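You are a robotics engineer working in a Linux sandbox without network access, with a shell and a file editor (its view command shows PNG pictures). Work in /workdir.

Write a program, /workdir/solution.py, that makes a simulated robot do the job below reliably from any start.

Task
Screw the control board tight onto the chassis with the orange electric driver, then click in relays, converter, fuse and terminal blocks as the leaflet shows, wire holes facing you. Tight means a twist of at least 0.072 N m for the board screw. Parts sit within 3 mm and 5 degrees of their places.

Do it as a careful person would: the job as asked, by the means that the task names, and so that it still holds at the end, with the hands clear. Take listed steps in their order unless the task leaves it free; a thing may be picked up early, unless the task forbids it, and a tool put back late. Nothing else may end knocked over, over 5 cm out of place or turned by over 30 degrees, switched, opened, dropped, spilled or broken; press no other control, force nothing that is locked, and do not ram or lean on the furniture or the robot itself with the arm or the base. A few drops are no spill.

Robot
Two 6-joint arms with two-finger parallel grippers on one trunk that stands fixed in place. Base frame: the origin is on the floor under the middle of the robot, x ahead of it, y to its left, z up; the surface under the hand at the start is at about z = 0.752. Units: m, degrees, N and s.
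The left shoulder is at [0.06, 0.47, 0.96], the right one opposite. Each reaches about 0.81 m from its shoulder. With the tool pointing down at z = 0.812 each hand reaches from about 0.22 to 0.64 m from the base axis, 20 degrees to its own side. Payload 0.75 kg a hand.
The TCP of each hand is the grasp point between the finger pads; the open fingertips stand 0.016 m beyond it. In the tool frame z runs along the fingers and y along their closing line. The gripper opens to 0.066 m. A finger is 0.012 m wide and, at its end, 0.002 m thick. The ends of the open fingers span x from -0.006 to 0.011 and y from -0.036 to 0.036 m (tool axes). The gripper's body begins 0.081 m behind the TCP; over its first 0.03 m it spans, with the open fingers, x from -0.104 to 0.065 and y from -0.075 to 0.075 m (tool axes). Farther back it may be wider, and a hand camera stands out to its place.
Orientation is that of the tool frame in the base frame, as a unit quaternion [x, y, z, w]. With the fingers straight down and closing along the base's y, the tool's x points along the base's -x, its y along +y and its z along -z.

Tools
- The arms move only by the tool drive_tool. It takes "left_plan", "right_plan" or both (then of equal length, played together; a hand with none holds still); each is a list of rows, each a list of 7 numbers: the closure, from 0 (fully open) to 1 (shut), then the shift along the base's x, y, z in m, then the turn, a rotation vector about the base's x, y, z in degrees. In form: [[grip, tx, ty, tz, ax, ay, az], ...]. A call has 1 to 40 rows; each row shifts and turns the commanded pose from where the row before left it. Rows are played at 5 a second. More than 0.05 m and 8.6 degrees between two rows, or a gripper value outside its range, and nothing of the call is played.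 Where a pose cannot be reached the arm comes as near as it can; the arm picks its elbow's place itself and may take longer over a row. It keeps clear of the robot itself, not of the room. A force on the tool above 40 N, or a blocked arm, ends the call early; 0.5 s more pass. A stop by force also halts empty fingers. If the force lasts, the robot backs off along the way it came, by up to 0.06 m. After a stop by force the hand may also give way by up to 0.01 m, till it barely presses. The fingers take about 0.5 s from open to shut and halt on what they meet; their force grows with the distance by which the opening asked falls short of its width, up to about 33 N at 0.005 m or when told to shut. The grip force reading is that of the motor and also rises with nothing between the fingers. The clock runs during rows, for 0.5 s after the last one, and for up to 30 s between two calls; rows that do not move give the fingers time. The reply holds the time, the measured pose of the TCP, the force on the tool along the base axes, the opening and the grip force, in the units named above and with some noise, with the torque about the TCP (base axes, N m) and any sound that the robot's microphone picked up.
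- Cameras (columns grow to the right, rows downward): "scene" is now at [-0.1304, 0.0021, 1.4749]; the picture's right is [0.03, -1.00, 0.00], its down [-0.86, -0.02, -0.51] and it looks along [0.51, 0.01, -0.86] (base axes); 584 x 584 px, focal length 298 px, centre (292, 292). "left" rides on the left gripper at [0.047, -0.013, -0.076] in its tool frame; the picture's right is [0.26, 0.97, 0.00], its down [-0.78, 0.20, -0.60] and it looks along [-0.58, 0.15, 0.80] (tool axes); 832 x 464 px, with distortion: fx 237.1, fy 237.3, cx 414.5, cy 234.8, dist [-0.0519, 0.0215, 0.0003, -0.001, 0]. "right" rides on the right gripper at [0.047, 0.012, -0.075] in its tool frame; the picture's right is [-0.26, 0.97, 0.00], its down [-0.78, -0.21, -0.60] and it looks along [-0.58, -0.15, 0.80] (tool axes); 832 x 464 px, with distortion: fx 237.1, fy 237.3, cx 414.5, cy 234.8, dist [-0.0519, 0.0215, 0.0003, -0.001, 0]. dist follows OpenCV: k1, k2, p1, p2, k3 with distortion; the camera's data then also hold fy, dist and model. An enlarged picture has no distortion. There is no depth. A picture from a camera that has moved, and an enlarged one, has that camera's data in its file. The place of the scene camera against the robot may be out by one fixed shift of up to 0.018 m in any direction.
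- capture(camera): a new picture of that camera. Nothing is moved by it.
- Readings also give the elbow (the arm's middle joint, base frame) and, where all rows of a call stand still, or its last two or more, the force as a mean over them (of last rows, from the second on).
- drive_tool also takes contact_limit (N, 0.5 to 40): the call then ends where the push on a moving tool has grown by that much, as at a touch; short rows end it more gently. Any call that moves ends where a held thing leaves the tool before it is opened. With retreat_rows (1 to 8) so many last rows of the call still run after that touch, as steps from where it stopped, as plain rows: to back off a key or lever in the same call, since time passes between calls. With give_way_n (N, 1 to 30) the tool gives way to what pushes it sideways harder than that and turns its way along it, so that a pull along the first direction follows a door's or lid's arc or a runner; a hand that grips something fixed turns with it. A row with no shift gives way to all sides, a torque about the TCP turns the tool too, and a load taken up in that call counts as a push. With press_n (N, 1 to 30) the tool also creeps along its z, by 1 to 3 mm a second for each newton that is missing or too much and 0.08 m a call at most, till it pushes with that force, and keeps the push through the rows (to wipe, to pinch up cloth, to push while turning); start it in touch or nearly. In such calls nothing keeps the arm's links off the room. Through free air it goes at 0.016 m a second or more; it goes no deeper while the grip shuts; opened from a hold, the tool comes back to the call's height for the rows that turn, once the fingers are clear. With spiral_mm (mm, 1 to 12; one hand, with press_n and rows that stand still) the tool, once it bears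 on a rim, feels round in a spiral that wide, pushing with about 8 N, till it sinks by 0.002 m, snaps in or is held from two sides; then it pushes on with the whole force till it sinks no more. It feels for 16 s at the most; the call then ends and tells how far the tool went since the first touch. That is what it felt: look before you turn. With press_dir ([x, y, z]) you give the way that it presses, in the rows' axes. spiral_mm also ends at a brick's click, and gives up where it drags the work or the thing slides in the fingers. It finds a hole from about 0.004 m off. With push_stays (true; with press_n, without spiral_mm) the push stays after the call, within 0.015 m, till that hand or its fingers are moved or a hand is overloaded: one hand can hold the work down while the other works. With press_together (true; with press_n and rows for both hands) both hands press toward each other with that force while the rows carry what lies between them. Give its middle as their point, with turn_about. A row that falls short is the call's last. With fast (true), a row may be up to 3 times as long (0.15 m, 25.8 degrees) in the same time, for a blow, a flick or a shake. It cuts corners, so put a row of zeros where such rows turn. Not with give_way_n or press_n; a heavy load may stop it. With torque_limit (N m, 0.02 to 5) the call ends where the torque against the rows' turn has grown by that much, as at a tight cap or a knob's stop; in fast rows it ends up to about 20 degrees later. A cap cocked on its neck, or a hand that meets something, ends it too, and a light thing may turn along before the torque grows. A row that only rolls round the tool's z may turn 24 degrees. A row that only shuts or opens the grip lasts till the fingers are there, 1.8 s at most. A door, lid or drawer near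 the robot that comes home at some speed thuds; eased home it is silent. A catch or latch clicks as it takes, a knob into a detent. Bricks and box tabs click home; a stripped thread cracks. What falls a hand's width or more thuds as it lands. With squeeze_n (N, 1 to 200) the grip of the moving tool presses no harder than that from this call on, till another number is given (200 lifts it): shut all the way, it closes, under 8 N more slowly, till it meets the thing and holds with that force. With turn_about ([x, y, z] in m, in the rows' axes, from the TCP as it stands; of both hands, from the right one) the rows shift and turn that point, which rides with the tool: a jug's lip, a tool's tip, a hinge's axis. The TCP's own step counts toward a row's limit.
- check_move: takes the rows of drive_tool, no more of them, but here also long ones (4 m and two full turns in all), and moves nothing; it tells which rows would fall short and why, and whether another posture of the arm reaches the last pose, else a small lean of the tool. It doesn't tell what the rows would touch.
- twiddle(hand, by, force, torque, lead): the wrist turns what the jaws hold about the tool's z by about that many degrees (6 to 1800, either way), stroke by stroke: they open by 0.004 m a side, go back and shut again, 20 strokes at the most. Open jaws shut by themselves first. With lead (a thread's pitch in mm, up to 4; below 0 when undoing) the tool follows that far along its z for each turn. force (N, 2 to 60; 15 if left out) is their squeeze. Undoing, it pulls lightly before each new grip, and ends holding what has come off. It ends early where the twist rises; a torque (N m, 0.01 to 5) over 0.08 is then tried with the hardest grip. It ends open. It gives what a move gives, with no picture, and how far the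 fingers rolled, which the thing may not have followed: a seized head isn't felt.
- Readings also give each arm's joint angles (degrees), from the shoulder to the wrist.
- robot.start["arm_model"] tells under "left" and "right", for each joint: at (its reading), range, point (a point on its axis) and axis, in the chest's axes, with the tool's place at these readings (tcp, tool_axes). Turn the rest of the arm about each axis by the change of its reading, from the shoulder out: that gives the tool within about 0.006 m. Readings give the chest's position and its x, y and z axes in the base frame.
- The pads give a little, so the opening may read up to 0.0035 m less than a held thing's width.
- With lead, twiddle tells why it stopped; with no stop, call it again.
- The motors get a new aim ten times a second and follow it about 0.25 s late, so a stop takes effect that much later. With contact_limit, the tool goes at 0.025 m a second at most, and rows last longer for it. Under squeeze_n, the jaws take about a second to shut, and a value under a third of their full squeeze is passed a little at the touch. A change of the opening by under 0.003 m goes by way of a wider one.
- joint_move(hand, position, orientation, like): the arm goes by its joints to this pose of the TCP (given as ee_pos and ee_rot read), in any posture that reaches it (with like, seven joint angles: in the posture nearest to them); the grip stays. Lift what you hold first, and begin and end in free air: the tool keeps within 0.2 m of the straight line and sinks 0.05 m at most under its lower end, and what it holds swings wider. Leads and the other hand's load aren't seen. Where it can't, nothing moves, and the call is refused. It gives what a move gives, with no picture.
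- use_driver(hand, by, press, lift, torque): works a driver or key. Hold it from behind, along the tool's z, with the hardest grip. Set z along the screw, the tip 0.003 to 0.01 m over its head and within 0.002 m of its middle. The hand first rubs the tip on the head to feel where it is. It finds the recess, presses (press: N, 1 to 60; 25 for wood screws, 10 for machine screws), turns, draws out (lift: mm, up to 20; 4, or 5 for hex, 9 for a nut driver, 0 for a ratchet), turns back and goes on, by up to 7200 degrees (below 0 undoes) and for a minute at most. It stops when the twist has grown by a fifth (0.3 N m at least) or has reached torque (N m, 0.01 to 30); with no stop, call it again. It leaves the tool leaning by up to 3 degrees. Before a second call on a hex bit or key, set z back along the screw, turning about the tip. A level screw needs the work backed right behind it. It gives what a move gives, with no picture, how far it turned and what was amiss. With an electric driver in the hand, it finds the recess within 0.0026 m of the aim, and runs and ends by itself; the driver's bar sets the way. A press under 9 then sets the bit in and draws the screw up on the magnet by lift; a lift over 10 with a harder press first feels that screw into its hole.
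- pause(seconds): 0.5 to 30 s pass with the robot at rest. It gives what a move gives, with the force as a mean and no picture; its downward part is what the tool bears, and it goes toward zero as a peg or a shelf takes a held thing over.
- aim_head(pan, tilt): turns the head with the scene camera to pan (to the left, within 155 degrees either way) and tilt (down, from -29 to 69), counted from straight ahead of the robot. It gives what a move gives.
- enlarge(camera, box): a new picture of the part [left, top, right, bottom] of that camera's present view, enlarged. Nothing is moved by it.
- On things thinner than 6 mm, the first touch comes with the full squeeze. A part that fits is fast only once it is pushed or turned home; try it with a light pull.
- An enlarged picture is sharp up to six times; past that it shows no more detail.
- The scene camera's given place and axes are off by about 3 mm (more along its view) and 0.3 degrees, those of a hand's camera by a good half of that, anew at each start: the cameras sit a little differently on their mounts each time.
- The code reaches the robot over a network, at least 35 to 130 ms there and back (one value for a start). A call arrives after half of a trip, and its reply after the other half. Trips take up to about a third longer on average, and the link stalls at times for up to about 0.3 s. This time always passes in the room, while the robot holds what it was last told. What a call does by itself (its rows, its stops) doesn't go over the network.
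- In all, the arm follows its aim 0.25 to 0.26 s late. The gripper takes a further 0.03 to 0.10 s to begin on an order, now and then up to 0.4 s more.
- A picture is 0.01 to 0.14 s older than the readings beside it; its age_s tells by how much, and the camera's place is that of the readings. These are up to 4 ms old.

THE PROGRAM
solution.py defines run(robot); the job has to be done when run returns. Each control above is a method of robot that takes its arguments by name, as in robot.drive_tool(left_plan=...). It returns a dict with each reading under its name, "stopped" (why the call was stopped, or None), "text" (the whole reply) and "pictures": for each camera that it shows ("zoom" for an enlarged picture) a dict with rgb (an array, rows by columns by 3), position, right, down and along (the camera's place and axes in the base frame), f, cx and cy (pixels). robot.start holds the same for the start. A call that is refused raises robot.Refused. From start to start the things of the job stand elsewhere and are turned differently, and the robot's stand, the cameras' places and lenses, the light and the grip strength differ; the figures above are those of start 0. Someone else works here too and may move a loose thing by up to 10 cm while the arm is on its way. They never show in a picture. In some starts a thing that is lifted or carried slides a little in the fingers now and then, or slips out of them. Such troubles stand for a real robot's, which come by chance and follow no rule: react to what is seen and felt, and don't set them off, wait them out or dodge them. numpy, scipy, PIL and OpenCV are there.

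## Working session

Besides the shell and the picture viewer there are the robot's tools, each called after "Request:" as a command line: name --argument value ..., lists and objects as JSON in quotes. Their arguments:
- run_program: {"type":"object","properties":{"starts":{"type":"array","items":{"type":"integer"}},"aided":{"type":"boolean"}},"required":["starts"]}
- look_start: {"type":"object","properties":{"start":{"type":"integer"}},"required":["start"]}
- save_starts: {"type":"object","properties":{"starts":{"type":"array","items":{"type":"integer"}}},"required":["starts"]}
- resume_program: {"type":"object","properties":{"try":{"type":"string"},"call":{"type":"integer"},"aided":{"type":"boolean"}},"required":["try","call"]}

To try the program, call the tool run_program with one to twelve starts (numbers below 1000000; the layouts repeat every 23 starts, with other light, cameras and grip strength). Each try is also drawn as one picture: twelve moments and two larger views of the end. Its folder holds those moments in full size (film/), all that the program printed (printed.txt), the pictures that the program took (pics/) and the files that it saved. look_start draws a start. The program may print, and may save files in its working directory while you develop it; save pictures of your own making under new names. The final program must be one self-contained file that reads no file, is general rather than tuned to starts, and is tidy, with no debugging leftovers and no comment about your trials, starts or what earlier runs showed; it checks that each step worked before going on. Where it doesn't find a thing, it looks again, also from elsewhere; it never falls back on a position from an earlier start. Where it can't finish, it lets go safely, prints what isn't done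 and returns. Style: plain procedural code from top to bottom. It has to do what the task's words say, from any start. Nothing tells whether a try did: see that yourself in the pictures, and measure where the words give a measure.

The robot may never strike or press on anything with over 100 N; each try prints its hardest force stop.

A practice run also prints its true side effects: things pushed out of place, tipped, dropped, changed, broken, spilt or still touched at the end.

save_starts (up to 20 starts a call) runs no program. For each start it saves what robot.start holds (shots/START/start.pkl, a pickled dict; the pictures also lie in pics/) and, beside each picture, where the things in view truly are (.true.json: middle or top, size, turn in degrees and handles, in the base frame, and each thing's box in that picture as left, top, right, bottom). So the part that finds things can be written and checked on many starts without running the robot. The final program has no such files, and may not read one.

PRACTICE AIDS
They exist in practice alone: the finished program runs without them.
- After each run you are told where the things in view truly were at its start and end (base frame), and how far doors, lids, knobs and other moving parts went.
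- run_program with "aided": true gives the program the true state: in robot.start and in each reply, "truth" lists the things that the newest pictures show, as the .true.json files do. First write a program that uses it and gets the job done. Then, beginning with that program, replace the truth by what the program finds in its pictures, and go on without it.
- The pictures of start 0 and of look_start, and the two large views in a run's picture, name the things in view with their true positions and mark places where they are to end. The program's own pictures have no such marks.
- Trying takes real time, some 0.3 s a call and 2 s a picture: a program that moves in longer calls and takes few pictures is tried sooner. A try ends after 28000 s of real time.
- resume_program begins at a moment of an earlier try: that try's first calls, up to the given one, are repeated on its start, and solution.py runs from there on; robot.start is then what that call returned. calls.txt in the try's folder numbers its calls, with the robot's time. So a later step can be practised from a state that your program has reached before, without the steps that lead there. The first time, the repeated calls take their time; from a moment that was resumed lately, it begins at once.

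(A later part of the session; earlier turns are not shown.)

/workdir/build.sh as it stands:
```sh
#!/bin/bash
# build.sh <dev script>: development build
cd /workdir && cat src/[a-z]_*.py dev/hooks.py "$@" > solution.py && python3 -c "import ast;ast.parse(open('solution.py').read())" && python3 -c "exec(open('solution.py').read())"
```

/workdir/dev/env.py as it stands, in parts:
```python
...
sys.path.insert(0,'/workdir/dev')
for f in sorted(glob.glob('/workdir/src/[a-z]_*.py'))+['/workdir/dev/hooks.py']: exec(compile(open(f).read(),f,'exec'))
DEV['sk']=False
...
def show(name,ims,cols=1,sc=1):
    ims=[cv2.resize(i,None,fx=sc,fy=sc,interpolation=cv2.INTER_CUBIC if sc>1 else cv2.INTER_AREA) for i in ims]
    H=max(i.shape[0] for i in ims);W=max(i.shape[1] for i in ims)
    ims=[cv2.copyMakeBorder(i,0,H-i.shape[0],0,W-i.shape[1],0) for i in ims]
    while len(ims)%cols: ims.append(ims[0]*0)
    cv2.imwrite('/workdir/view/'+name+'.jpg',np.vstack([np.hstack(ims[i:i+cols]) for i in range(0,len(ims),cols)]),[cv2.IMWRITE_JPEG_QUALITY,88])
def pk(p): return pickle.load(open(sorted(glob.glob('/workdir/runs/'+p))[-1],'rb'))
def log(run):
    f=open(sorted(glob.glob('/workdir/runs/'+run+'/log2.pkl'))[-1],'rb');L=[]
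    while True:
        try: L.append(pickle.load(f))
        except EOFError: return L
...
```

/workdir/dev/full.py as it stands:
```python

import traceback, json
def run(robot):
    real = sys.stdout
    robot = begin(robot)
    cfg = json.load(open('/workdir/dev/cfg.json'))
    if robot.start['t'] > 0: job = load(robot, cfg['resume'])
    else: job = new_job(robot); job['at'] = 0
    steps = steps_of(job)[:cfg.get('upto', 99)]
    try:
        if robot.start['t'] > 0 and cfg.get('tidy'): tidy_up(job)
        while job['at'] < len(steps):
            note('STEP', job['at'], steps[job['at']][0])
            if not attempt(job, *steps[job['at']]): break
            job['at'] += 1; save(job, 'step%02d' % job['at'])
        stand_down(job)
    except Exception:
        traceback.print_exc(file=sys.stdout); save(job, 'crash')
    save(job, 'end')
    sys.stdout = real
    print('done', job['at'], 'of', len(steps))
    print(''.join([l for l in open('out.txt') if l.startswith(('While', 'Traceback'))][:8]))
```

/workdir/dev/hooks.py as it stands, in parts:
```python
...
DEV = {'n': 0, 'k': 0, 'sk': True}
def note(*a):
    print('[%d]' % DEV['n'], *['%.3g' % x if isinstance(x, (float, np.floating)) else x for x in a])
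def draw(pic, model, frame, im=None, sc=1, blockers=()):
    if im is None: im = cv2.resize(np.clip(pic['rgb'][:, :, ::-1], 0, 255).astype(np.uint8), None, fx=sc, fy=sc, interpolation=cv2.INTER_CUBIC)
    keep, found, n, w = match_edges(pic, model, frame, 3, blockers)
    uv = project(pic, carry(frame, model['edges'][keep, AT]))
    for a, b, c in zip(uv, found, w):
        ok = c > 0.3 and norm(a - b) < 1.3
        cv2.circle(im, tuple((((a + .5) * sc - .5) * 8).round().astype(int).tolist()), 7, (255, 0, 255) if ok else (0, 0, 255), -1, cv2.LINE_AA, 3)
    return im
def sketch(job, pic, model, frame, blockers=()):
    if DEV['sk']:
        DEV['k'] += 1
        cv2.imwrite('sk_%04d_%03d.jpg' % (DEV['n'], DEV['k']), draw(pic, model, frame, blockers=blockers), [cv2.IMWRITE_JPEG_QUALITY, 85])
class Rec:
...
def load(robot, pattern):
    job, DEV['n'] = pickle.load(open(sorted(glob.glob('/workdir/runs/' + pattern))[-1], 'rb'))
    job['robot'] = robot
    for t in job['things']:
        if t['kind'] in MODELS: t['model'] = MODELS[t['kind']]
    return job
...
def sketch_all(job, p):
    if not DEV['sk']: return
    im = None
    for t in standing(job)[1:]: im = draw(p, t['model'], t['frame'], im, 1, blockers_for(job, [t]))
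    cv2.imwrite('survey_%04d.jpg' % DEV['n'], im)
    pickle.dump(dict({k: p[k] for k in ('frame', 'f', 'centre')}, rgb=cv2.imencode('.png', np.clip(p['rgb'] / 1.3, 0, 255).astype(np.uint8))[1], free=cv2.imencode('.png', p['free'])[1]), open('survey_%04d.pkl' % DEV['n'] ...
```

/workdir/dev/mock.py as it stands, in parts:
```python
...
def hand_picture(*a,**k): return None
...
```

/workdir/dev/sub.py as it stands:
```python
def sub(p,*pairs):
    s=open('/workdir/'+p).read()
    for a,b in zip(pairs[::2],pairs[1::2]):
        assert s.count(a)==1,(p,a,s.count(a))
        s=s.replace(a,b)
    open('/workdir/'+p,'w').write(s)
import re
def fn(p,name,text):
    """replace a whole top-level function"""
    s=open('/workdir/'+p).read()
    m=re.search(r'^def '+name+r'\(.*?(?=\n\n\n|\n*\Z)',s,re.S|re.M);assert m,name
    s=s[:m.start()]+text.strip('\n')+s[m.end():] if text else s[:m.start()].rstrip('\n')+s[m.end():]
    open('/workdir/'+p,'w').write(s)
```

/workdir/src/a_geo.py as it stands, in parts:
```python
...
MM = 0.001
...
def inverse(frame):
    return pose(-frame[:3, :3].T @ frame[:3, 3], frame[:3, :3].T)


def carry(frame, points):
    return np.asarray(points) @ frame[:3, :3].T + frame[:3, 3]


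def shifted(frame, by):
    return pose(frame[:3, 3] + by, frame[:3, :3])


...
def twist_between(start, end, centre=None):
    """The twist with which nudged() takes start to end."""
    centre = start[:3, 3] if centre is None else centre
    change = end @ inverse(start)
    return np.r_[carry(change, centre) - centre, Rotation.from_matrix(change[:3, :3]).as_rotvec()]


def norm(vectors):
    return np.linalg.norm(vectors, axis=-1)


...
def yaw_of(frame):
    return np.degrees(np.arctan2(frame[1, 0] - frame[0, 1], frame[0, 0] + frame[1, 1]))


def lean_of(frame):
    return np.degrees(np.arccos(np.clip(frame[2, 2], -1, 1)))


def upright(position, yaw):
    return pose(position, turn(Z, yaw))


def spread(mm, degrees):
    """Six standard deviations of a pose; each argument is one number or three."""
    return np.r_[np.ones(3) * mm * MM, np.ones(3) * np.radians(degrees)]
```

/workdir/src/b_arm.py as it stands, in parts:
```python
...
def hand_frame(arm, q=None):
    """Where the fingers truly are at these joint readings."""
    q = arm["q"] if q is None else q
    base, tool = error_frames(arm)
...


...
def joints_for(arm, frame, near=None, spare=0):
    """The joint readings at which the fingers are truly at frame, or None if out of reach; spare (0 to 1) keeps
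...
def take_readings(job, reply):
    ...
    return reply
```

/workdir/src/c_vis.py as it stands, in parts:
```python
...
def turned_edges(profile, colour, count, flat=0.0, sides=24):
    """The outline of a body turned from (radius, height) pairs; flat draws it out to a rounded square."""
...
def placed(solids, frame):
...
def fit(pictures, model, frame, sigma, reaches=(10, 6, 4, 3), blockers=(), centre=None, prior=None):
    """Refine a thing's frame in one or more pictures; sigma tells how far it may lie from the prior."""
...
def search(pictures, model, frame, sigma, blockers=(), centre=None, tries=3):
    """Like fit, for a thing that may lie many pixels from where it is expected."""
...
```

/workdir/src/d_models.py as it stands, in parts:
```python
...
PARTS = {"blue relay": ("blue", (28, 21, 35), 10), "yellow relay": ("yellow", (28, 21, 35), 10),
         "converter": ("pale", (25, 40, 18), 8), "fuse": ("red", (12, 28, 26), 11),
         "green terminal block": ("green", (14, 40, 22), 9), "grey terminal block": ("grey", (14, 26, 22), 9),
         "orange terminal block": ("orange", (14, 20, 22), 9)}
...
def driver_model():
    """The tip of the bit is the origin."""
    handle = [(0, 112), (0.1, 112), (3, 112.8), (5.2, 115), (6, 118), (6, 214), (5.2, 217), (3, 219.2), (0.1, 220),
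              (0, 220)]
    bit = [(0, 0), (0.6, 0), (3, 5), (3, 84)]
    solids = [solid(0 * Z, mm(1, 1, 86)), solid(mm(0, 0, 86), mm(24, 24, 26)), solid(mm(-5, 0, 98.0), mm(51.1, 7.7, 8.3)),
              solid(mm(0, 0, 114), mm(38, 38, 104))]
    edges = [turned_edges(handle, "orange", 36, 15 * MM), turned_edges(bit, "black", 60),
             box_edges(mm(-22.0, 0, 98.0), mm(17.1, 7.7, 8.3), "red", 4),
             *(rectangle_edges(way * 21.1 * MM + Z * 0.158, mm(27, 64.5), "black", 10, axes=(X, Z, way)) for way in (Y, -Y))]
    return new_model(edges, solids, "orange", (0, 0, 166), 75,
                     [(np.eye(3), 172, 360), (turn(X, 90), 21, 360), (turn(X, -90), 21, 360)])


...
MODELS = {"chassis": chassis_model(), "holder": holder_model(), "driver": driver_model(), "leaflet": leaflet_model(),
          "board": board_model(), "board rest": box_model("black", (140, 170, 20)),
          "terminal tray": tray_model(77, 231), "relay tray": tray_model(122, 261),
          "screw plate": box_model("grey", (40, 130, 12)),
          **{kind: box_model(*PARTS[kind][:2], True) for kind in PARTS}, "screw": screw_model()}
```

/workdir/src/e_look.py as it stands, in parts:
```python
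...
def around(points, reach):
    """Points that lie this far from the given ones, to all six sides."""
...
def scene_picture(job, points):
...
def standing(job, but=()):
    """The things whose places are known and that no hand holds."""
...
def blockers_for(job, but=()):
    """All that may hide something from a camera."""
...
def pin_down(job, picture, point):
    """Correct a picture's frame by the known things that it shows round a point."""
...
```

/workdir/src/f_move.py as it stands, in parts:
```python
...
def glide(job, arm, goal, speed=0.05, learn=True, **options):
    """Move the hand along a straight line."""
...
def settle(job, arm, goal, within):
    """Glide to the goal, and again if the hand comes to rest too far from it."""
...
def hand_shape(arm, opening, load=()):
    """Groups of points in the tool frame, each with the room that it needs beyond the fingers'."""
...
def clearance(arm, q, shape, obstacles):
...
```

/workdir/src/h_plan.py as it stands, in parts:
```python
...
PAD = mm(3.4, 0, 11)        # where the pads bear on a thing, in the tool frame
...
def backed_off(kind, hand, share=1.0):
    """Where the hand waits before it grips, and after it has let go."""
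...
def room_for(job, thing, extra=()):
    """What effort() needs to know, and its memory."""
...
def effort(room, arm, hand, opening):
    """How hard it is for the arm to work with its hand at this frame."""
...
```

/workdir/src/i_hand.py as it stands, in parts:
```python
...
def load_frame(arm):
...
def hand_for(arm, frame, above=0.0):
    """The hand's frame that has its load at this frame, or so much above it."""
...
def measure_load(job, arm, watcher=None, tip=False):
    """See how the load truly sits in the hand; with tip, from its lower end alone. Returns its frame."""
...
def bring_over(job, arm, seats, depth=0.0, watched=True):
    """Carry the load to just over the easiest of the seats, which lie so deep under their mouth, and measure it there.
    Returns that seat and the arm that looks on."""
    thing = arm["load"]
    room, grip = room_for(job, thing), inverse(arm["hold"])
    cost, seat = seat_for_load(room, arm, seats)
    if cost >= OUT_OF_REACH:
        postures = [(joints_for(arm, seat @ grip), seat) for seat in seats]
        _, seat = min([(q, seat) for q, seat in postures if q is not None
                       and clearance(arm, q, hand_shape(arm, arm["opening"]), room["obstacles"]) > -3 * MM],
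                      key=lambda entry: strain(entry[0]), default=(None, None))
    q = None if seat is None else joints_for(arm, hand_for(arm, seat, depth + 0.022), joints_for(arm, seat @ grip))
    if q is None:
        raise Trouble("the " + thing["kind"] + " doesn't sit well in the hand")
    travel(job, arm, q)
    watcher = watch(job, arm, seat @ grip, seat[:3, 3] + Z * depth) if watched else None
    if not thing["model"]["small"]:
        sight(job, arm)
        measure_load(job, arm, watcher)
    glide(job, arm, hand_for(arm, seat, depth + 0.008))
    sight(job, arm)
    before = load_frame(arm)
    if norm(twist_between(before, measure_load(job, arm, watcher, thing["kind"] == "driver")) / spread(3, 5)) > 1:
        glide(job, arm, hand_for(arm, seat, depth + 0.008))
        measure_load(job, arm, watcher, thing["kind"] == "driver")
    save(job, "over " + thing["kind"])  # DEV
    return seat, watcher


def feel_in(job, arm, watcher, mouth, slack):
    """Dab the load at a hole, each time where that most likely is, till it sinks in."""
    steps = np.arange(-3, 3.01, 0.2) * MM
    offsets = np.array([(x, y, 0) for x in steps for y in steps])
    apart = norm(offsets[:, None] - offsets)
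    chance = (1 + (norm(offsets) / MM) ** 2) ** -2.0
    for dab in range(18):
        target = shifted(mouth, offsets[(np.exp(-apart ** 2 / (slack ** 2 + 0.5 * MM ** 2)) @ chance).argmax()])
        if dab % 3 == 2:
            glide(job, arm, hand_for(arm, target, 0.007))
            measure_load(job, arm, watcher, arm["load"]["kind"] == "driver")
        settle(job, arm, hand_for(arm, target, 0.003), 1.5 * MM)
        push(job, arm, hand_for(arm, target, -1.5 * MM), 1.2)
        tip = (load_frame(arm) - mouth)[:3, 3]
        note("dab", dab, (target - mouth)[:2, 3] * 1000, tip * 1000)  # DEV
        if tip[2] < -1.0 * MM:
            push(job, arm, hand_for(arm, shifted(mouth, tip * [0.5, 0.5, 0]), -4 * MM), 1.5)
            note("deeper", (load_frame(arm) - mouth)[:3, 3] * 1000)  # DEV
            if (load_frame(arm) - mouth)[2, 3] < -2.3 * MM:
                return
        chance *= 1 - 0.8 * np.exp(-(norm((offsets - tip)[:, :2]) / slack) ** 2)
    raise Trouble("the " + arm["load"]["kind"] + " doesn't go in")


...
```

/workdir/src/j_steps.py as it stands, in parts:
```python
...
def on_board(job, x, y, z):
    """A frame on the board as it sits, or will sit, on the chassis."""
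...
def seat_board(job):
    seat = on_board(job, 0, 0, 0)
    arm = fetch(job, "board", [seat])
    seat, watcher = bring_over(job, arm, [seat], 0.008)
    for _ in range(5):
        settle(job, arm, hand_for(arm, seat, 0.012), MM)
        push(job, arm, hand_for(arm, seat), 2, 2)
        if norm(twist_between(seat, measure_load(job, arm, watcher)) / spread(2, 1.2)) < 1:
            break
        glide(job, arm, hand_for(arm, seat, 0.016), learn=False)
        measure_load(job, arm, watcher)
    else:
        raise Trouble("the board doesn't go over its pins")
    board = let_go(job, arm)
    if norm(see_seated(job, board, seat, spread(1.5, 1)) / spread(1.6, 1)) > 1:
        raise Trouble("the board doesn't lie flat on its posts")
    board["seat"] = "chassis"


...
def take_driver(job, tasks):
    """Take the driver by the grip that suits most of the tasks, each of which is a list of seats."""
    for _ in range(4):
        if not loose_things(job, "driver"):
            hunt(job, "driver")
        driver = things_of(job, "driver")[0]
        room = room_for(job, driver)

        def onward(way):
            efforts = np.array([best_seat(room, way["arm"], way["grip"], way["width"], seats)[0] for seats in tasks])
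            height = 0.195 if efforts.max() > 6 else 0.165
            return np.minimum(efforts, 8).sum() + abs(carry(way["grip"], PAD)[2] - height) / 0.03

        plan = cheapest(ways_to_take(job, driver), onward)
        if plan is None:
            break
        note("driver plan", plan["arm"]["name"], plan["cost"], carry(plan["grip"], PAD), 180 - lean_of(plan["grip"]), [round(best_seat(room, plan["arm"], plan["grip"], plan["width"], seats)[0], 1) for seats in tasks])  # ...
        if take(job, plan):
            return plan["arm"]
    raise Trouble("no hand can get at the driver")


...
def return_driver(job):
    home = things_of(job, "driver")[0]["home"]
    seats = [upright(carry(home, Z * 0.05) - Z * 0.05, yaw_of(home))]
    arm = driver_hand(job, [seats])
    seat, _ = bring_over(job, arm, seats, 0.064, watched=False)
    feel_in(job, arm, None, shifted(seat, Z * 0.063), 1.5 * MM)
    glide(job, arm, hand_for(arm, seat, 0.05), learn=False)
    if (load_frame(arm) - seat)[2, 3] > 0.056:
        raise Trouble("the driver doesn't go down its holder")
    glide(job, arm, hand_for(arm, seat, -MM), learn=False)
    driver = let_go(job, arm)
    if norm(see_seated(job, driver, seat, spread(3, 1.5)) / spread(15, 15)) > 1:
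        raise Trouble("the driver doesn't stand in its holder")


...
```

View /workdir/view/a.jpg

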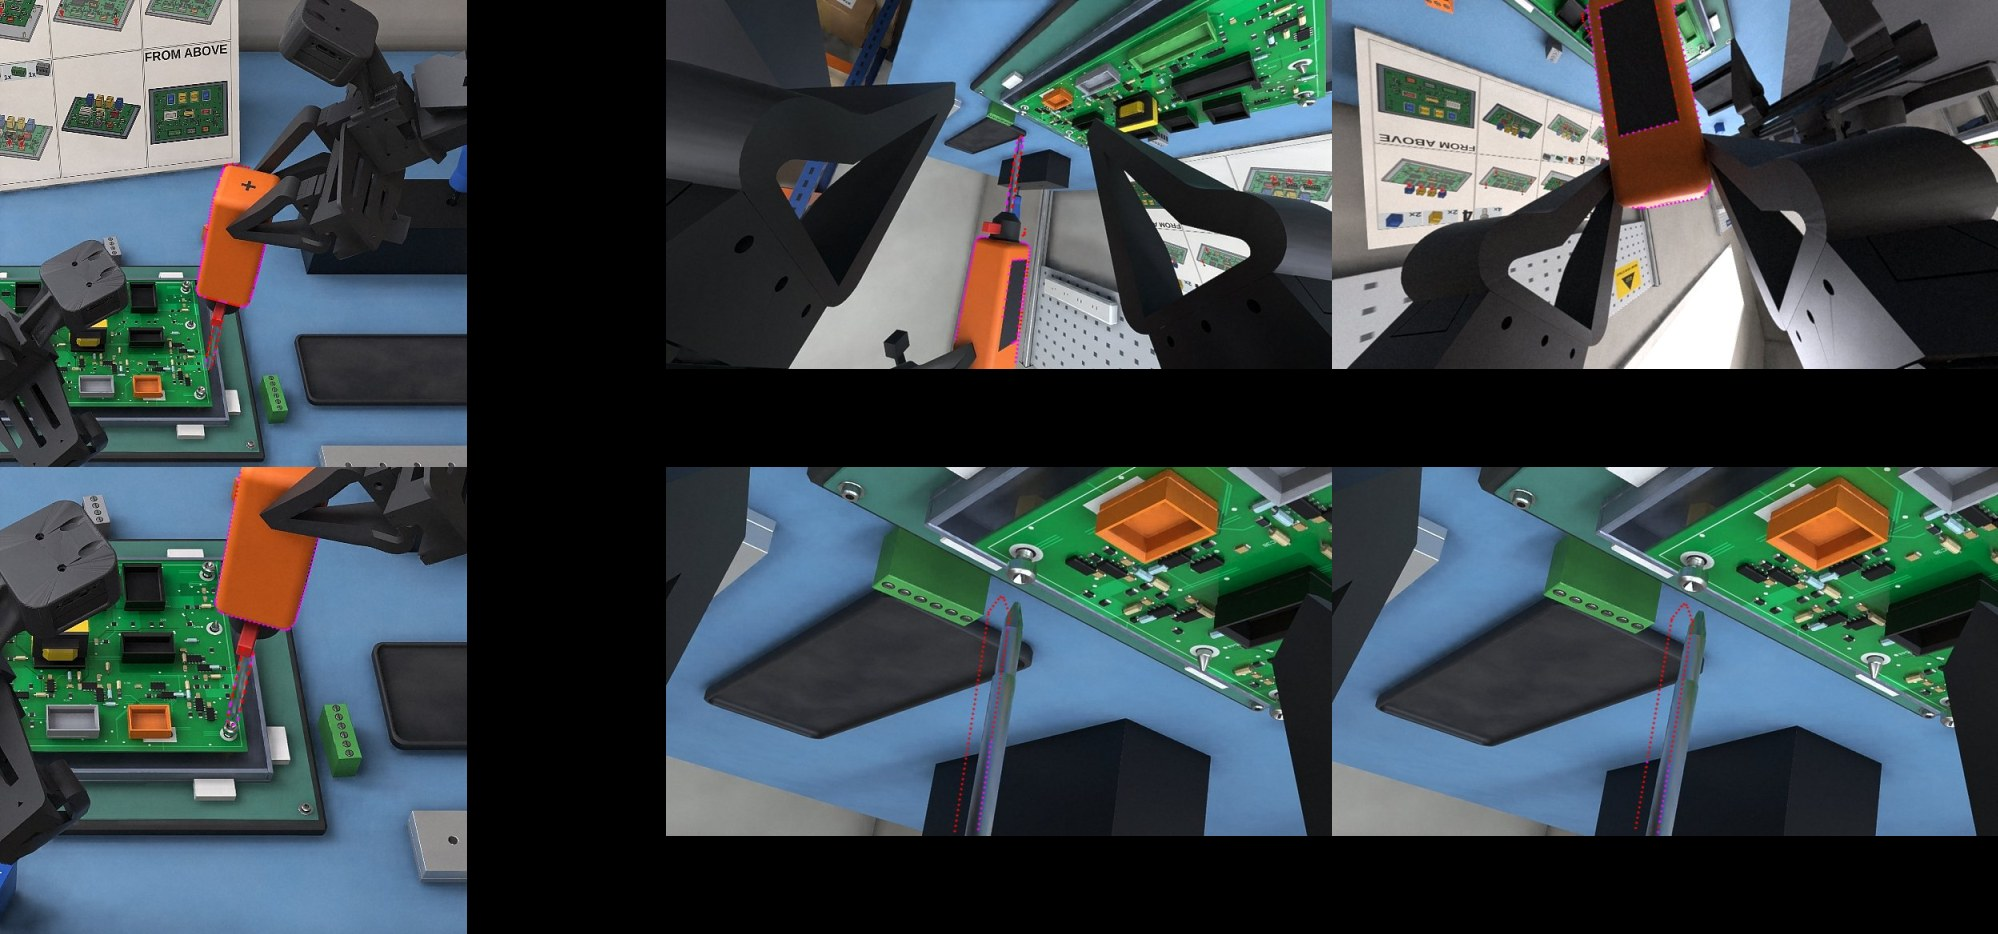

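```bash
cd /workdir; ls runs/021_start0/pics | head -8; ls runs/021_start0/pics | wc -l; ls runs/019_start0/pics | tail -3; head -c 600 runs/021_start0/calls.txt; du -sh runs/019_start0/pics; cat > /tmp/a.py <<'E'
exec(open('/workdir/dev/env.py').read())
L=log('021_start0')
print(sum(l[1] in('enlarge','capture') for l in L), [ (l[0],l[1][:3]) for l in L[:12]])
for n,name,k,r,t in L:
    if n in (215,):
        for t in r['truth']:
            if 'driver' in t['name']: print(t)
E
python3 /tmp/a.py
```

```text
225_zoom.json
225_zoom.png
228_zoom.json
228_zoom.png
229_zoom.json
229_zoom.png
230_zoom.json
230_zoom.png
68
223_zoom.png
224_zoom.json
224_zoom.png
1 0.8 s joint_move
2 4.2 s drive_tool
3 5.0 s joint_move
4 8.8 s drive_tool
5 10.0 s aim_head
6 10.3 s capture
7 10.3 s capture
8 10.4 s enlarge
9 10.5 s enlarge
10 10.6 s enlarge
11 10.7 s enlarge
12 10.8 s enlarge
13 10.8 s enlarge
14 10.9 s enlarge
15 11.0 s enlarge
16 22.2 s drive_tool
17 22.3 s enlarge
18 22.4 s enlarge
19 22.5 s enlarge
20 25.5 s drive_tool
21 25.6 s enlarge
22 30.2 s drive_tool
23 30.2 s enlarge
24 33.3 s drive_tool
25 33.4 s enlarge
26 38.0 s drive_tool
27 42.9 s drive_tool
28 42.9 s enlarge
29 43.1 s enlarge
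30 43.2 s enlarge
31 46.1 s drive_tool
32 46.2 s enlarge
33 51M	runs/019_start0/pics
33 [(198, 'dri'), (199, 'enl'), (200, 'enl'), (201, 'enl'), (202, 'dri'), (203, 'enl'), (204, 'dri'), (205, 'dri'), (206, 'dri'), (207, 'dri'), (208, 'enl'), (209, 'enl')]
{'name': 'electric cross screwdriver', 'centre': [0.367, -0.148, 0.941], 'size': [0.042, 0.042, 0.134], 'yaw': -110.0, 'tilt': 0, 'foot_top_z': [0.874, 1.009]}
{'name': 'electric cross screwdriver shaft', 'centre': [0.367, -0.149, 0.838], 'moves': 'turns', 'axis': [0.0, 0.01, 1.0], 'pivot': [0.367, -0.149, 0.788], 'now': -67.4, 'shut_open': [0.0, 360.0]}
```

```bash
cd /workdir; cat > /tmp/e.py <<'E'
exec(open('/workdir/dev/sub.py').read())
fn('dev/hooks.py','save','''
class Slim(pickle.Pickler):
    def persistent_id(s, o):
        if isinstance(o, dict):
            for k, m in MODELS.items():
                if o is m: return ('m', k)
        if isinstance(o, Rec): return ('r', 0)
        if isinstance(o, np.ndarray) and o.size > 200000: return ('a', o.shape)
class Fat(pickle.Unpickler):
    def persistent_load(s, p): return MODELS[p[1]] if p[0] == 'm' else None if p[0] == 'r' else np.full(p[1], 255, np.uint8)
def save(job, tag):
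    Slim(open('job_%04d_%s.pkl' % (DEV['n'], tag.replace(' ', '_')), 'wb')).dump((job, DEV['n']))
    note('saved', tag, 't=%.0f' % job['robot'].r['t'], 'cpu=%.0f' % time.process_time())
def snapped(f):
    def g(job, *a, **k):
        if isinstance(job['robot'], Rec): Slim(open('fn_%04d_%s.pkl' % (DEV['n'], f.__name__), 'wb')).dump((job, a, k))
        return f(job, *a, **k)
    return g
for _n in ('look_closely', 'measure_load', 'see_seated', 'sight', 'survey', 'take'): globals()[_n] = snapped(globals()[_n])
''')
sub('dev/hooks.py',"job, DEV['n'] = pickle.load(open(sorted(glob.glob('/workdir/runs/' + pattern))[-1], 'rb'))","job, DEV['n'] = Fat(open(sorted(glob.glob('/workdir/runs/' + pattern))[-1], 'rb')).load()",
"    if DEV['sk']:\n        DEV['k'] += 1","    if isinstance(DEV['sk'], list): DEV['sk'].append(draw(pic, model, frame, blockers=blockers))\n    elif DEV['sk']:\n        DEV['k'] += 1",
"    if not DEV['sk']: return\n    im = None","    if DEV['sk'] is False: return\n    im = None",
"    cv2.imwrite('survey_%04d.jpg' % DEV['n'], im)\n","    if isinstance(DEV['sk'], list): return DEV['sk'].append(im)\n    cv2.imwrite('survey_%04d.jpg' % DEV['n'], im); return\n")
sub('dev/env.py',"def pk(p): return pickle.load(open(sorted(glob.glob('/workdir/runs/'+p))[-1],'rb'))","def pk(p): return Fat(open(sorted(glob.glob('/workdir/runs/'+p))[-1],'rb')).load()")
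open('/workdir/dev/env.py','a').write('''
import functools,io,contextlib
@functools.lru_cache(None)
def tape(run):
    L={l[0]:l for l in log(run)};ns=[n for n in L if L[n][1] in('enlarge','capture')]
    fs=sorted(glob.glob('/workdir/runs/%s/pics/*.png'%run),key=lambda f:int(os.path.basename(f).split('_')[0]))
    return L,dict(zip(ns,fs[-len(ns):]))
class Tape:
    Refused=KeyError
    def __init__(s,run): s.L,s.P=tape(run)
    def __getattr__(s,name):
        def call(**k):
            DEV['n']+=1;n=DEV['n'];assert s.L[n][1]==name,(n,name,s.L[n][1]);r=dict(s.L[n][3])
            if n in s.P:
                assert k['camera']==s.L[n][2]['camera']
                p=json.load(open(s.P[n][:-4]+'.json'));p['rgb']=cv2.imread(s.P[n])[:,:,::-1];r['pictures']={'zoom':p,k['camera']:p}
            return r
        return call
def snaps(runs,name):
    return [(f.split('/')[-2],int(f.split('/')[-1][3:7])) for f in sorted(glob.glob('/workdir/runs/%s/fn_*_%s.pkl'%(runs,name)))]
def snap(run,n,name):
    n=max(m for _,m in snaps(run,name) if m<=n)
    job,a,k=pk('%s/fn_%04d_%s.pkl'%(run,n,name));job['robot']=Tape(run);DEV['n']=n
    return job,a,k
def replay(run,n,name):
    job,a,k=snap(run,n,name)
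    try: r=globals()[name](job,*a,**k)
    except Trouble as e: r=e;print('Trouble',e)
    return job,a,r
def quiet(): return contextlib.redirect_stdout(io.StringIO())
def true_at(run,n,name,near=None):
    L=tape(run)[0]
    for m in range(n,0,-1):
        T=[t for t in (L[m][3].get('truth') or [] if m in L else []) if name in t['name'] and (near is None or norm(np.array(t['centre'])-near)<0.05)]
        if T: return T[0] if near is None else min(T,key=lambda t:norm(np.array(t['centre'])-near))
''')
sub('src/i_hand.py','''    save(job, "over " + thing["kind"])  # DEV\n''','')
sub('src/d_models.py','turned_edges(bit, "black", 60)','turned_edges(bit, "metal", 60)')
E
python3 /tmp/e.py; ls runs/021_start0/job*; cat > /tmp/a.py <<'E'
exec(open('/workdir/dev/env.py').read())
ims=[]
for n in (215,218,231,246):
    f=tape('021_start0')[1][n];im=cv2.imread(f);ims.append(im[60:300,330:500])
    print(true_at('021_start0',n,'shaft'))
show('a',ims,4,3)
E
python3 /tmp/a.py
```

```text
runs/021_start0/job_0218_over_driver.pkl
runs/021_start0/job_0275_trouble.pkl
runs/021_start0/job_0276_end.pklTraceback (most recent call last):
  File "/tmp/e.py", line 22, in <module>
    sub('dev/hooks.py',"job, DEV['n'] = pickle.load(open(sorted(glob.glob('/workdir/runs/' + pattern))[-1], 'rb'))","job, DEV['n'] = Fat(open(sorted(glob.glob('/workdir/runs/' + pattern))[-1], 'rb')).load()",
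    ~~~^^^^^^^^^^^^^^^^^^^^^^^^^^^^^^^^^^^^^^^^^^^^^^^^^^^^^^^^^^^^^^^^^^^^^^^^^^^^^^^^^^^^^^^^^^^^^^^^^^^^^^^^^^^^^^^^^^^^^^^^^^^^^^^^^^^^^^^^^^^^^^^^^^^^^^^^^^^^^^^^^^^^^^^^^^^^^^^^^^^^^^^^^^^^^^^^^^^^^^^^^
    "    if DEV['sk']:\n        DEV['k'] += 1","    if isinstance(DEV['sk'], list): DEV['sk'].append(draw(pic, model, frame, blockers=blockers))\n    elif DEV['sk']:\n        DEV['k'] += 1",
    ^^^^^^^^^^^^^^^^^^^^^^^^^^^^^^^^^^^^^^^^^^^^^^^^^^^^^^^^^^^^^^^^^^^^^^^^^^^^^^^^^^^^^^^^^^^^^^^^^^^^^^^^^^^^^^^^^^^^^^^^^^^^^^^^^^^^^^^^^^^^^^^^^^^^^^^^^^^^^^^^^^^^^^^^^^^^^^^^^^^^^^^^^^
    "    if not DEV['sk']: return\n    im = None","    if DEV['sk'] is False: return\n    im = None",
    ^^^^^^^^^^^^^^^^^^^^^^^^^^^^^^^^^^^^^^^^^^^^^^^^^^^^^^^^^^^^^^^^^^^^^^^^^^^^^^^^^^^^^^^^^^^^^^^^^
    "    cv2.imwrite('survey_%04d.jpg' % DEV['n'], im)\n","    if isinstance(DEV['sk'], list): return DEV['sk'].append(im)\n    cv2.imwrite('survey_%04d.jpg' % DEV['n'], im); return\n")
    ^^^^^^^^^^^^^^^^^^^^^^^^^^^^^^^^^^^^^^^^^^^^^^^^^^^^^^^^^^^^^^^^^^^^^^^^^^^^^^^^^^^^^^^^^^^^^^^^^^^^^^^^^^^^^^^^^^^^^^^^^^^^^^^^^^^^^^^^^^^^^^^^^^^^^^^^^^^^^^^^^^^^^^^^^^^^^^^^^^^^^
  File "<string>", line 4, in sub
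AssertionError: ('dev/hooks.py', "job, DEV['n'] = pickle.load(open(sorted(glob.glob('/workdir/runs/' + pattern))[-1], 'rb'))", 0)
Traceback (most recent call last):
  File "/tmp/a.py", line 4, in <module>
    f=tape('021_start0')[1][n];im=cv2.imread(f);ims.append(im[60:300,330:500])
      ^^^^
NameError: name 'tape' is not defined. Did you mean: 'take'?
```

View /workdir/view/a.jpg

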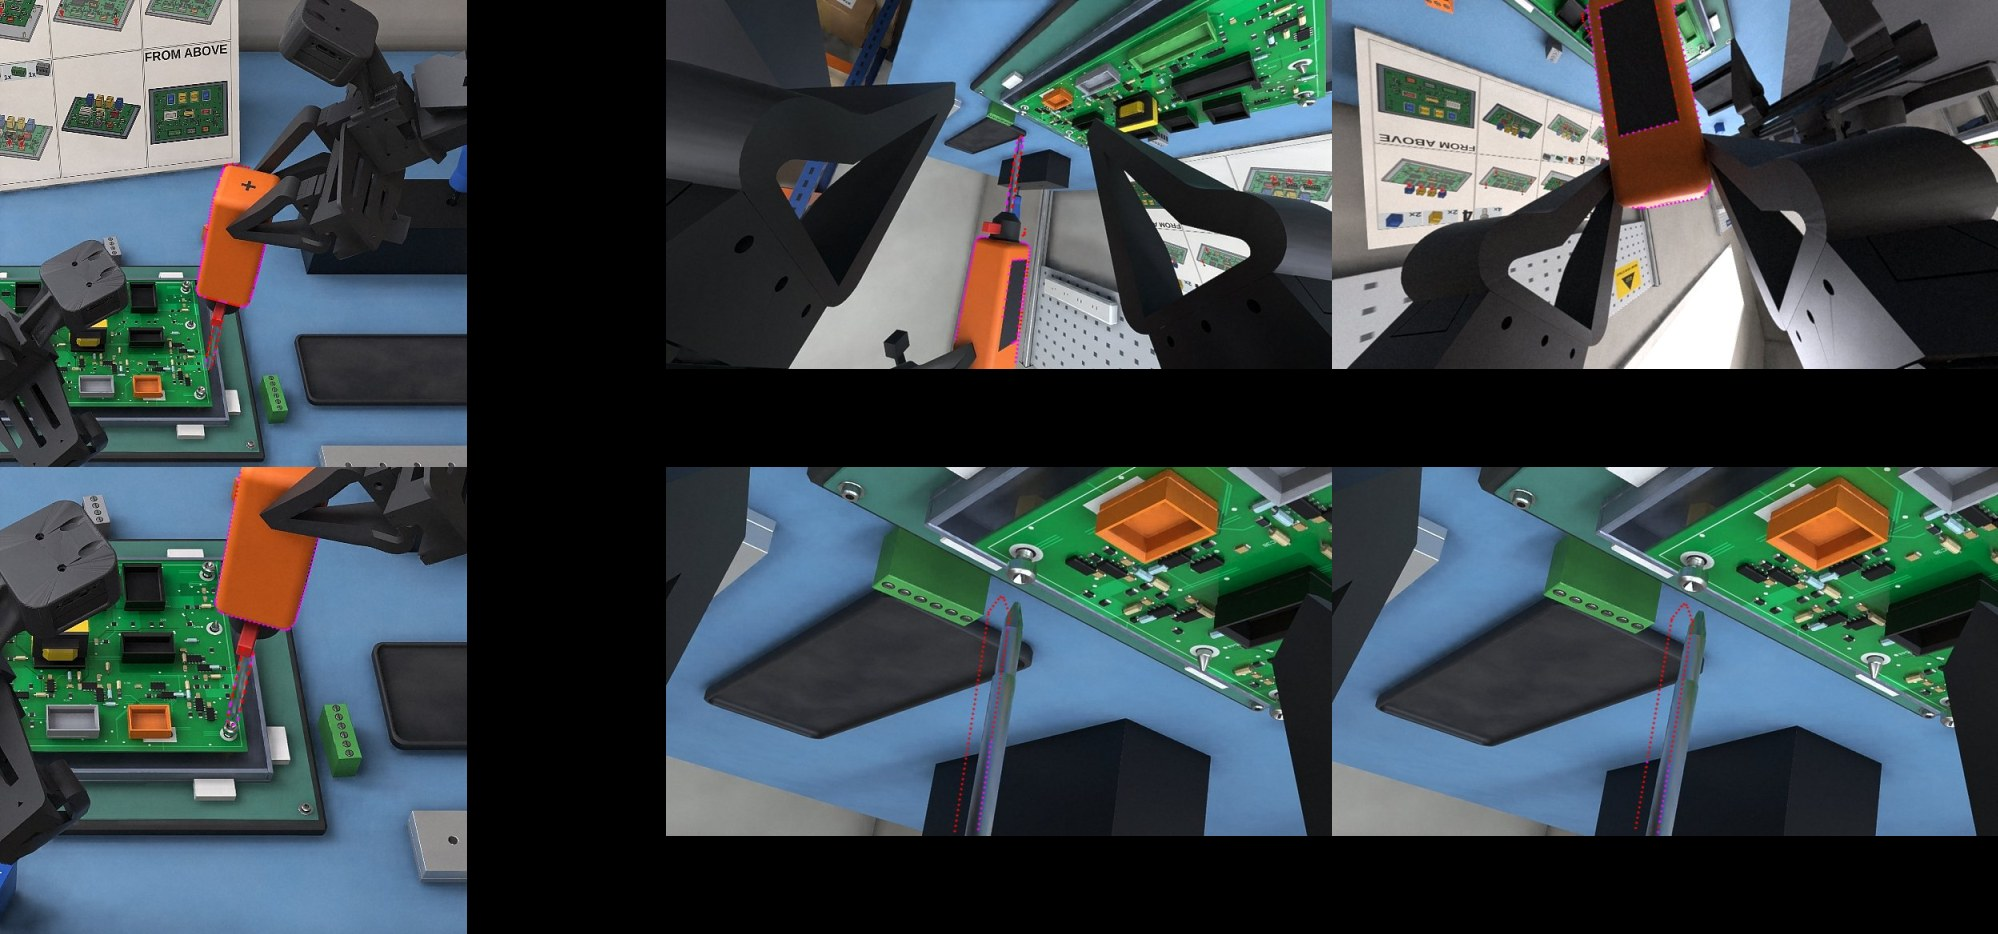

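```bash
cd /workdir; cat >> dev/hooks.py <<'E'
def load(robot, pattern):
    job, DEV['n'] = Fat(open(sorted(glob.glob('/workdir/runs/' + pattern))[-1], 'rb')).load()
    job['robot'] = robot
    for t in job['things']:
        if t['kind'] in MODELS: t['model'] = MODELS[t['kind']]
    return job
def begin(robot):
    sys.stdout = open('out.txt', 'w', buffering=1)
    return Rec(robot)
def sketch_all(job, p):
    if DEV['sk'] is False: return
    im = None
    for t in standing(job)[1:]: im = draw(p, t['model'], t['frame'], im, 1, blockers_for(job, [t]))
    if isinstance(DEV['sk'], list): return DEV['sk'].append(im)
    cv2.imwrite('survey_%04d.jpg' % DEV['n'], im)
E
python3 - <<'E'
s=open('/tmp/e.py').read()
i=s.index("sub('dev/env.py'")
exec("exec(open('/workdir/dev/sub.py').read())\n"+s[i:])
E
grep -c . dev/hooks.py; python3 /tmp/a.py
```

```text
64
{'name': 'electric cross screwdriver shaft', 'centre': [0.367, -0.149, 0.838], 'moves': 'turns', 'axis': [0.0, 0.01, 1.0], 'pivot': [0.367, -0.149, 0.788], 'now': -67.4, 'shut_open': [0.0, 360.0]}
{'name': 'electric cross screwdriver shaft', 'centre': [0.371, -0.15, 0.835], 'moves': 'turns', 'axis': [-0.03, 0.01, 1.0], 'pivot': [0.372, -0.15, 0.786], 'now': -67.4, 'shut_open': [0.0, 360.0]}
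{'name': 'electric cross screwdriver shaft', 'centre': [0.369, -0.157, 0.835], 'moves': 'turns', 'axis': [-0.01, 0.06, 1.0], 'pivot': [0.37, -0.16, 0.786], 'now': -2192.3, 'shut_open': [0.0, 360.0]}
{'name': 'electric cross screwdriver shaft', 'centre': [0.371, -0.156, 0.837], 'moves': 'turns', 'axis': [-0.03, 0.04, 1.0], 'pivot': [0.372, -0.158, 0.788], 'now': -4987.2, 'shut_open': [0.0, 360.0]}
```

View /workdir/view/a.jpg

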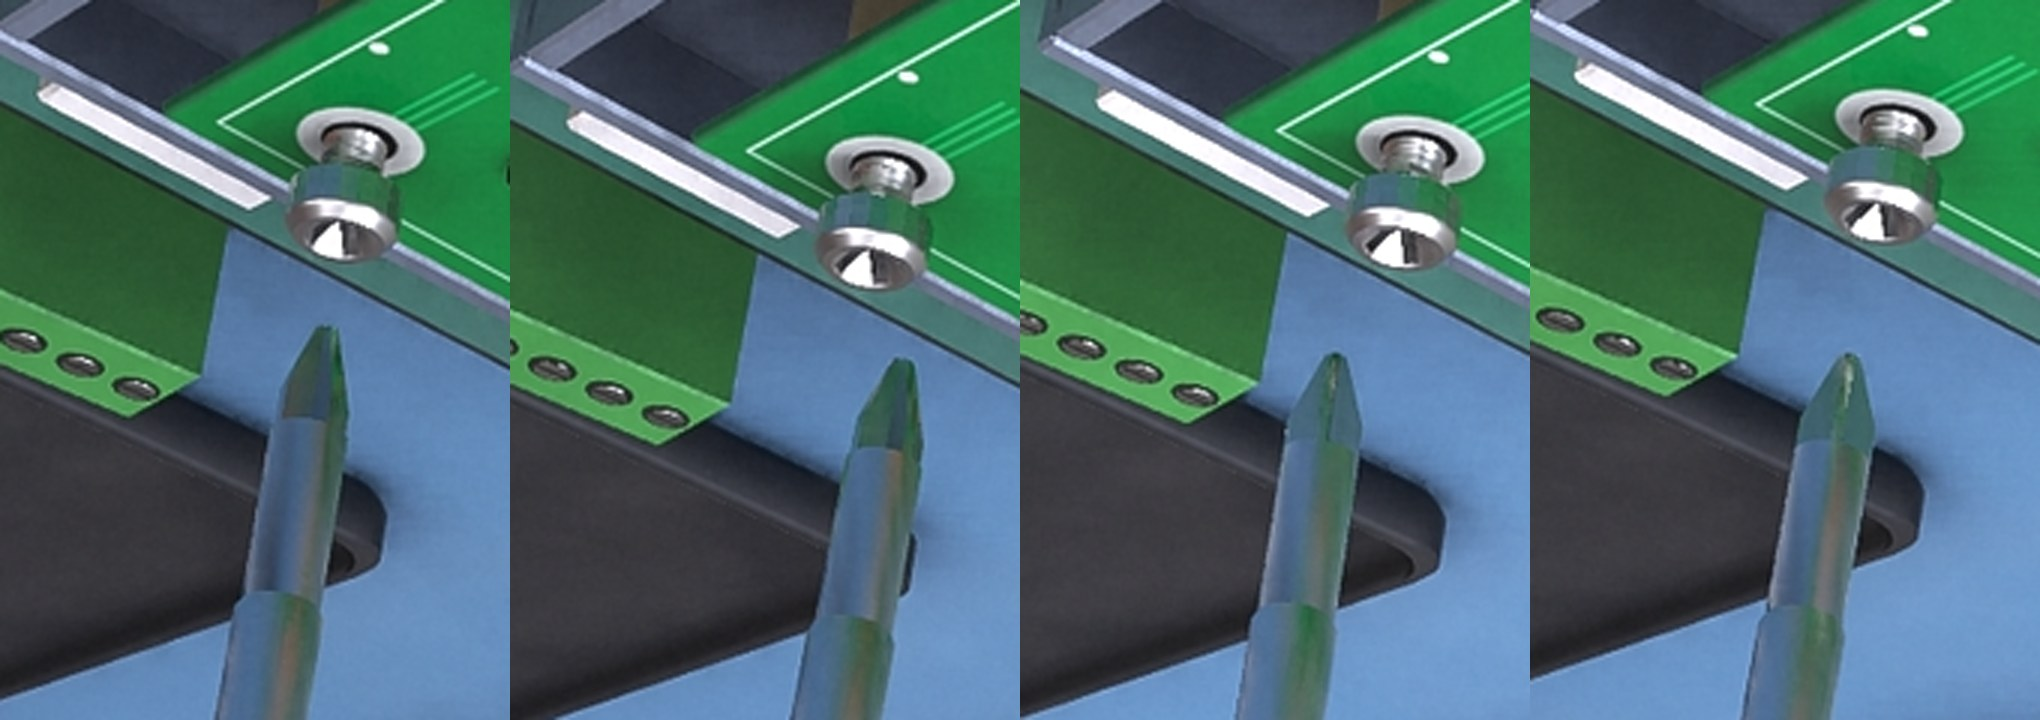

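```bash
cd /workdir; cat > /tmp/e.py <<'E'
exec(open('/workdir/dev/sub.py').read())
sub('src/d_models.py','bit = [(0, 0), (0.6, 0), (3, 5), (3, 84)]','bit = [(0, 0), (0.6, 0), (3, 6), (3, 22), (3.5, 22), (3.5, 84)]')
E
python3 /tmp/e.py; cat > /tmp/a.py <<'E'
exec(open('/workdir/dev/env.py').read())
run='021_start0';job,_=pk(run+'/job_0218*');job['robot']=Tape(run);L=tape(run)[0]
for t in job['things']:
    if t['kind'] in MODELS: t['model']=MODELS[t['kind']]
w,arm=job['arms'];hole=on_board(job,-63,-100,0)[:3,3];DEV['sk']=[]
def rep(tag,n):
    t=true_at(run,n,'shaft');F=load_frame(arm)
    print(tag,((F[:3,3]-hole)-(np.array(t['pivot'])-[0.367,-0.15,0.7718]))*1000,F[:3,2],t['axis'])
for n in (226,241,256,270):
    take_readings(job,L[n][3]);DEV['n']=n
    measure_load(job,arm,w);rep('  whole',n+3)
    measure_load(job,arm,w,True);rep('  tip',n+5)
show('a',DEV['sk'][:5],3,0.8)
E
python3 /tmp/a.py | grep -v pin
```

```text
[229] load 318 0.754 [ 1.81 -0.4   1.61  0.45  2.15 -1.66] tip [ 6.93 -5.5  -3.64]
  whole [-1.2   1.63  0.82] [-0.    0.04  1.  ] [-0.01, 0.06, 1.0]
[231] load 196 0.745 [ 0.7   0.26  0.56  0.8   0.39 -0.36] tip [ 1.59 -2.48 -0.41]
  tip [-0.31 -0.54 -0.94] [-0.02  0.05  1.  ] [-0.01, 0.06, 1.0]
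[244] load 320 0.784 [-0.62 -0.01 -0.63 -0.34  2.1  -0.02] tip [ 4.07  0.68 -6.12]
  whole [-0.84  0.1   0.41] [-0.02  0.03  1.  ] [-0.03, 0.04, 1.0]
[246] load 192 0.733 [ 0.25  0.16  0.28  0.09  0.09 -0.4 ] tip [ 0.44 -1.1   0.05]
  tip [ 0.13 -0.51 -0.91] [-0.03  0.04  1.  ] [-0.03, 0.04, 1.0]
[259] load 315 0.789 [-0.13 -0.   -0.14 -0.05  1.82  0.69] tip [ 3.73  1.95 -5.01]
  whole [-0.35 -0.15  0.43] [-0.    0.02  1.  ] [0.0, 0.02, 1.0]
[261] load 195 0.747 [ 0.14  0.38  0.13  0.3  -0.08  0.04] tip [-0.04 -0.14  0.36]
  tip [-0.11  0.09 -0.76] [-0.    0.02  1.  ] [0.0, 0.02, 1.0]
[273] load 301 0.756 [-0.33 -0.56 -0.57 -0.61  2.7   0.36] tip [ 5.12  1.68 -8.04]
  whole [-1.01  1.63 -0.32] [-0.01  0.04  1.  ] [-0.02, 0.05, 1.0]
[275] load 193 0.745 [-0.05  0.47  0.06  0.74  0.24 -0.38] tip [ 0.44 -2.03 -0.59]
  tip [-0.37 -0.76 -0.23] [-0.02  0.05  1.  ] [-0.02, 0.05, 1.0]Traceback (most recent call last):
  File "/tmp/a.py", line 13, in <module>
    show('a',DEV['sk'][:5],3,0.8)
    ~~~~^^^^^^^^^^^^^^^^^^^^^^^^^
  File "<string>", line 8, in show
ValueError: max() iterable argument is empty
```

```bash
cd /workdir; cat > /tmp/e.py <<'E'
exec(open('/workdir/dev/sub.py').read())
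sub('dev/hooks.py',"    if DEV['sk']:\n        DEV['k'] += 1","    if isinstance(DEV['sk'], list): DEV['sk'].append(draw(pic, model, frame, blockers=blockers))\n    elif DEV['sk']:\n        DEV['k'] += 1")
E
python3 /tmp/e.py; cat > /tmp/a.py <<'E'
exec(open('/workdir/dev/env.py').read())
job,_=pk('021_start0/job_0275*');w,arm=job['arms'];d=arm['load'];home=d['home']
print(arm['hold'],180-lean_of(inverse(arm['hold'])))
room=room_for(job,d)
for dy in (-20,-10,0,10,20):
    s=upright(carry(home, Z * 0.05) - Z * 0.05, yaw_of(home)+dy);h=hand_for(arm,s)
    qs=[joints_for(arm,f) for f in (h,backed_off('driver',h),shifted(h,Z*.08))]
    print(dy,effort(room,arm,h,0.066),qs,[clearance(arm,q,hand_shape(arm,.066),room['obstacles']) for q in qs if q is not None])
E
python3 /tmp/a.py
```

```text
[[-0.04  0.56 -0.83  0.16]
 [ 1.    0.   -0.04  0.01]
 [-0.02 -0.83 -0.56  0.12]
 [ 0.    0.    0.    1.  ]] 56.16198038977943
-20 0.7802063281093056 [array([  -3.31,   26.91,   90.94,   65.43,   61.51, -108.55]), array([ -10.51,   21.17,   92.18,   61.78,   69.33, -107.35]), array([ -3.31,  21.3 ,  83.68,  59.74,  67.55, -95.84])] [np.float64(0.009889155511358747), np.float64(0.036000000000000004), np.float64(0.036000000000000004)]
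-10 100.0 [array([  -4.17,   32.03,   82.04,   61.18,   71.92, -109.76]), array([ -11.06,   28.43,   80.25,   58.29,   80.18, -108.37]), array([ -4.17,  27.09,  74.38,  58.1 ,  78.4 , -98.51])] [np.float64(-0.006701001385681769), np.float64(0.036000000000000004), np.float64(0.036000000000000004)]
0 100.0 [array([  -4.35,   37.79,   71.72,   57.65,   82.37, -110.77]), array([ -10.75,   36.67,   65.97,   55.69,   91.3 , -108.49]), array([  -4.35,   33.7 ,   63.23,   56.7 ,   89.29, -100.22])] [np.float64(-0.011276238231185672), np.float64(0.036000000000000004), np.float64(0.036000000000000004)]
10 100.0 [array([  -3.95,   44.41,   59.51,   54.93,   93.11, -111.34]), array([  -9.78,   46.92,   47.3 ,   54.58,  103.46, -106.79]), array([  -3.95,   41.64,   49.18,   56.05,  100.65, -100.54])] [np.float64(-0.008903695409780008), np.float64(0.03494397226084336), np.float64(0.036000000000000004)]
20 100.0 [array([  -3.08,   52.66,   43.88,   53.41,  104.72, -110.72]), None, array([ -3.08,  53.81,  26.34,  57.93, 114.12, -96.54])] [np.float64(-0.008733563961756646), np.float64(0.036000000000000004)]
```

```bash
cd /workdir; cat > /tmp/e.py <<'E'
exec(open('/workdir/dev/sub.py').read())
fn('src/i_hand.py','measure_load','''
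def load_views(job, arm, watcher, point, reach):
    """Pictures of this part of the load from the head, the other hand and its own, all in the hand's frame."""
    point = carry(load_frame(arm), point)
    room = around(point, reach)
    pictures = [scene_picture(job, room)] + ([hand_picture(job, watcher, room, 1100)] if watcher else [])
    pictures = [pin_down(job, picture, point) for picture in pictures] + [hand_picture(job, arm, room)]
    to_hand = inverse(hand_frame(arm))
    views = [dict(picture, frame=to_hand @ picture["frame"]) for picture in pictures]
    return views, placed(blockers_for(job, [arm["load"]]), to_hand)


def measure_load(job, arm, watcher=None):
    """See how the load truly sits in the hand; returns its frame."""
    thing, model, hold = arm["load"], arm["load"]["model"], arm["hold"]
    views, blockers = load_views(job, arm, watcher, model["middle"], model["radius"] + 0.008)
    swing = min(0.02 / model["radius"], 1) ** 0.5
    found = search(views, model, hold, spread((1.2, 0.8, 1.2), np.array([2, 3, 2]) * swing), blockers, PAD)
    if found["share"] < 0.7:
        others = [search(views, model, hold, spread((4, 0.8, 4), (1, 14 * swing, 1)), blockers, PAD, 6)]
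        others += [search(views, model, hold @ upright(0 * Z, yaw), spread(2, 4), blockers, PAD)
                   for yaw in (-50, -32, -15, 15, 32, 50) if thing["kind"] in PARTS]
        other = max(others, key=lambda each: each["hits"])
        found = other if other["hits"] > 1.2 * found["hits"] + 3 else found
    note("load", found["hits"], found["share"], twist_between(arm["hold"], found["frame"], PAD) / spread(1, 1), "tip", (found["frame"] - arm["hold"])[:3, 3] * 1000)  # DEV
    for view in views: sketch(job, view, model, found["frame"], blockers)  # DEV
    if found["hits"] > 10 and found["share"] > 0.3:
        arm["hold"] = found["frame"]
    return load_frame(arm)


def measure_tip(job, arm, watcher):
    """Make sure of where the driver's tip is, from close by."""
    model, hold = arm["load"]["model"], arm["hold"]
    views, blockers = load_views(job, arm, watcher, Z * 0.015, 0.03)
    found = fit(views[:-1], model, hold, spread(1, 0.2), (12, 8, 6, 4, 3), blockers)
    note("tip", found["hits"], found["share"], (found["frame"] - arm["hold"])[:3, 3] * 1000)  # DEV
    for view in views: sketch(job, view, model, found["frame"], blockers)  # DEV
    if found["share"] > 0.5:
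        arm["hold"] = found["frame"]
''')
sub('src/i_hand.py','measure_load(job, arm, watcher, thing["kind"] == "driver")) /','measure_load(job, arm, watcher)) /',
'        measure_load(job, arm, watcher, thing["kind"] == "driver")','        measure_load(job, arm, watcher)',
'measure_load(job, arm, watcher, arm["load"]["kind"] == "driver")','measure_load(job, arm, watcher)')
sub('src/j_steps.py','''    for _ in range(4):
        settle(job, arm, hand_for(arm, seat, 0.009), 0.8 * MM)''','''    for _ in range(4):
        measure_tip(job, arm, watcher)
        settle(job, arm, hand_for(arm, seat, 0.009), MM)''','''        measure_load(job, arm, watcher)
        measure_load(job, arm, watcher, True)
''','''        measure_load(job, arm, watcher)
        glide(job, arm, hand_for(arm, seat, 0.013))
''','''    seats = [upright(carry(home, Z * 0.05) - Z * 0.05, yaw_of(home))]
''','''    seats = [upright(carry(home, Z * 0.05) - Z * 0.05, yaw_of(home) + yaw) for yaw in (0, 10, -10, 20, -20)]
''')
E
python3 /tmp/e.py; ./build.sh dev/full.py
```

```text
(no output)
```

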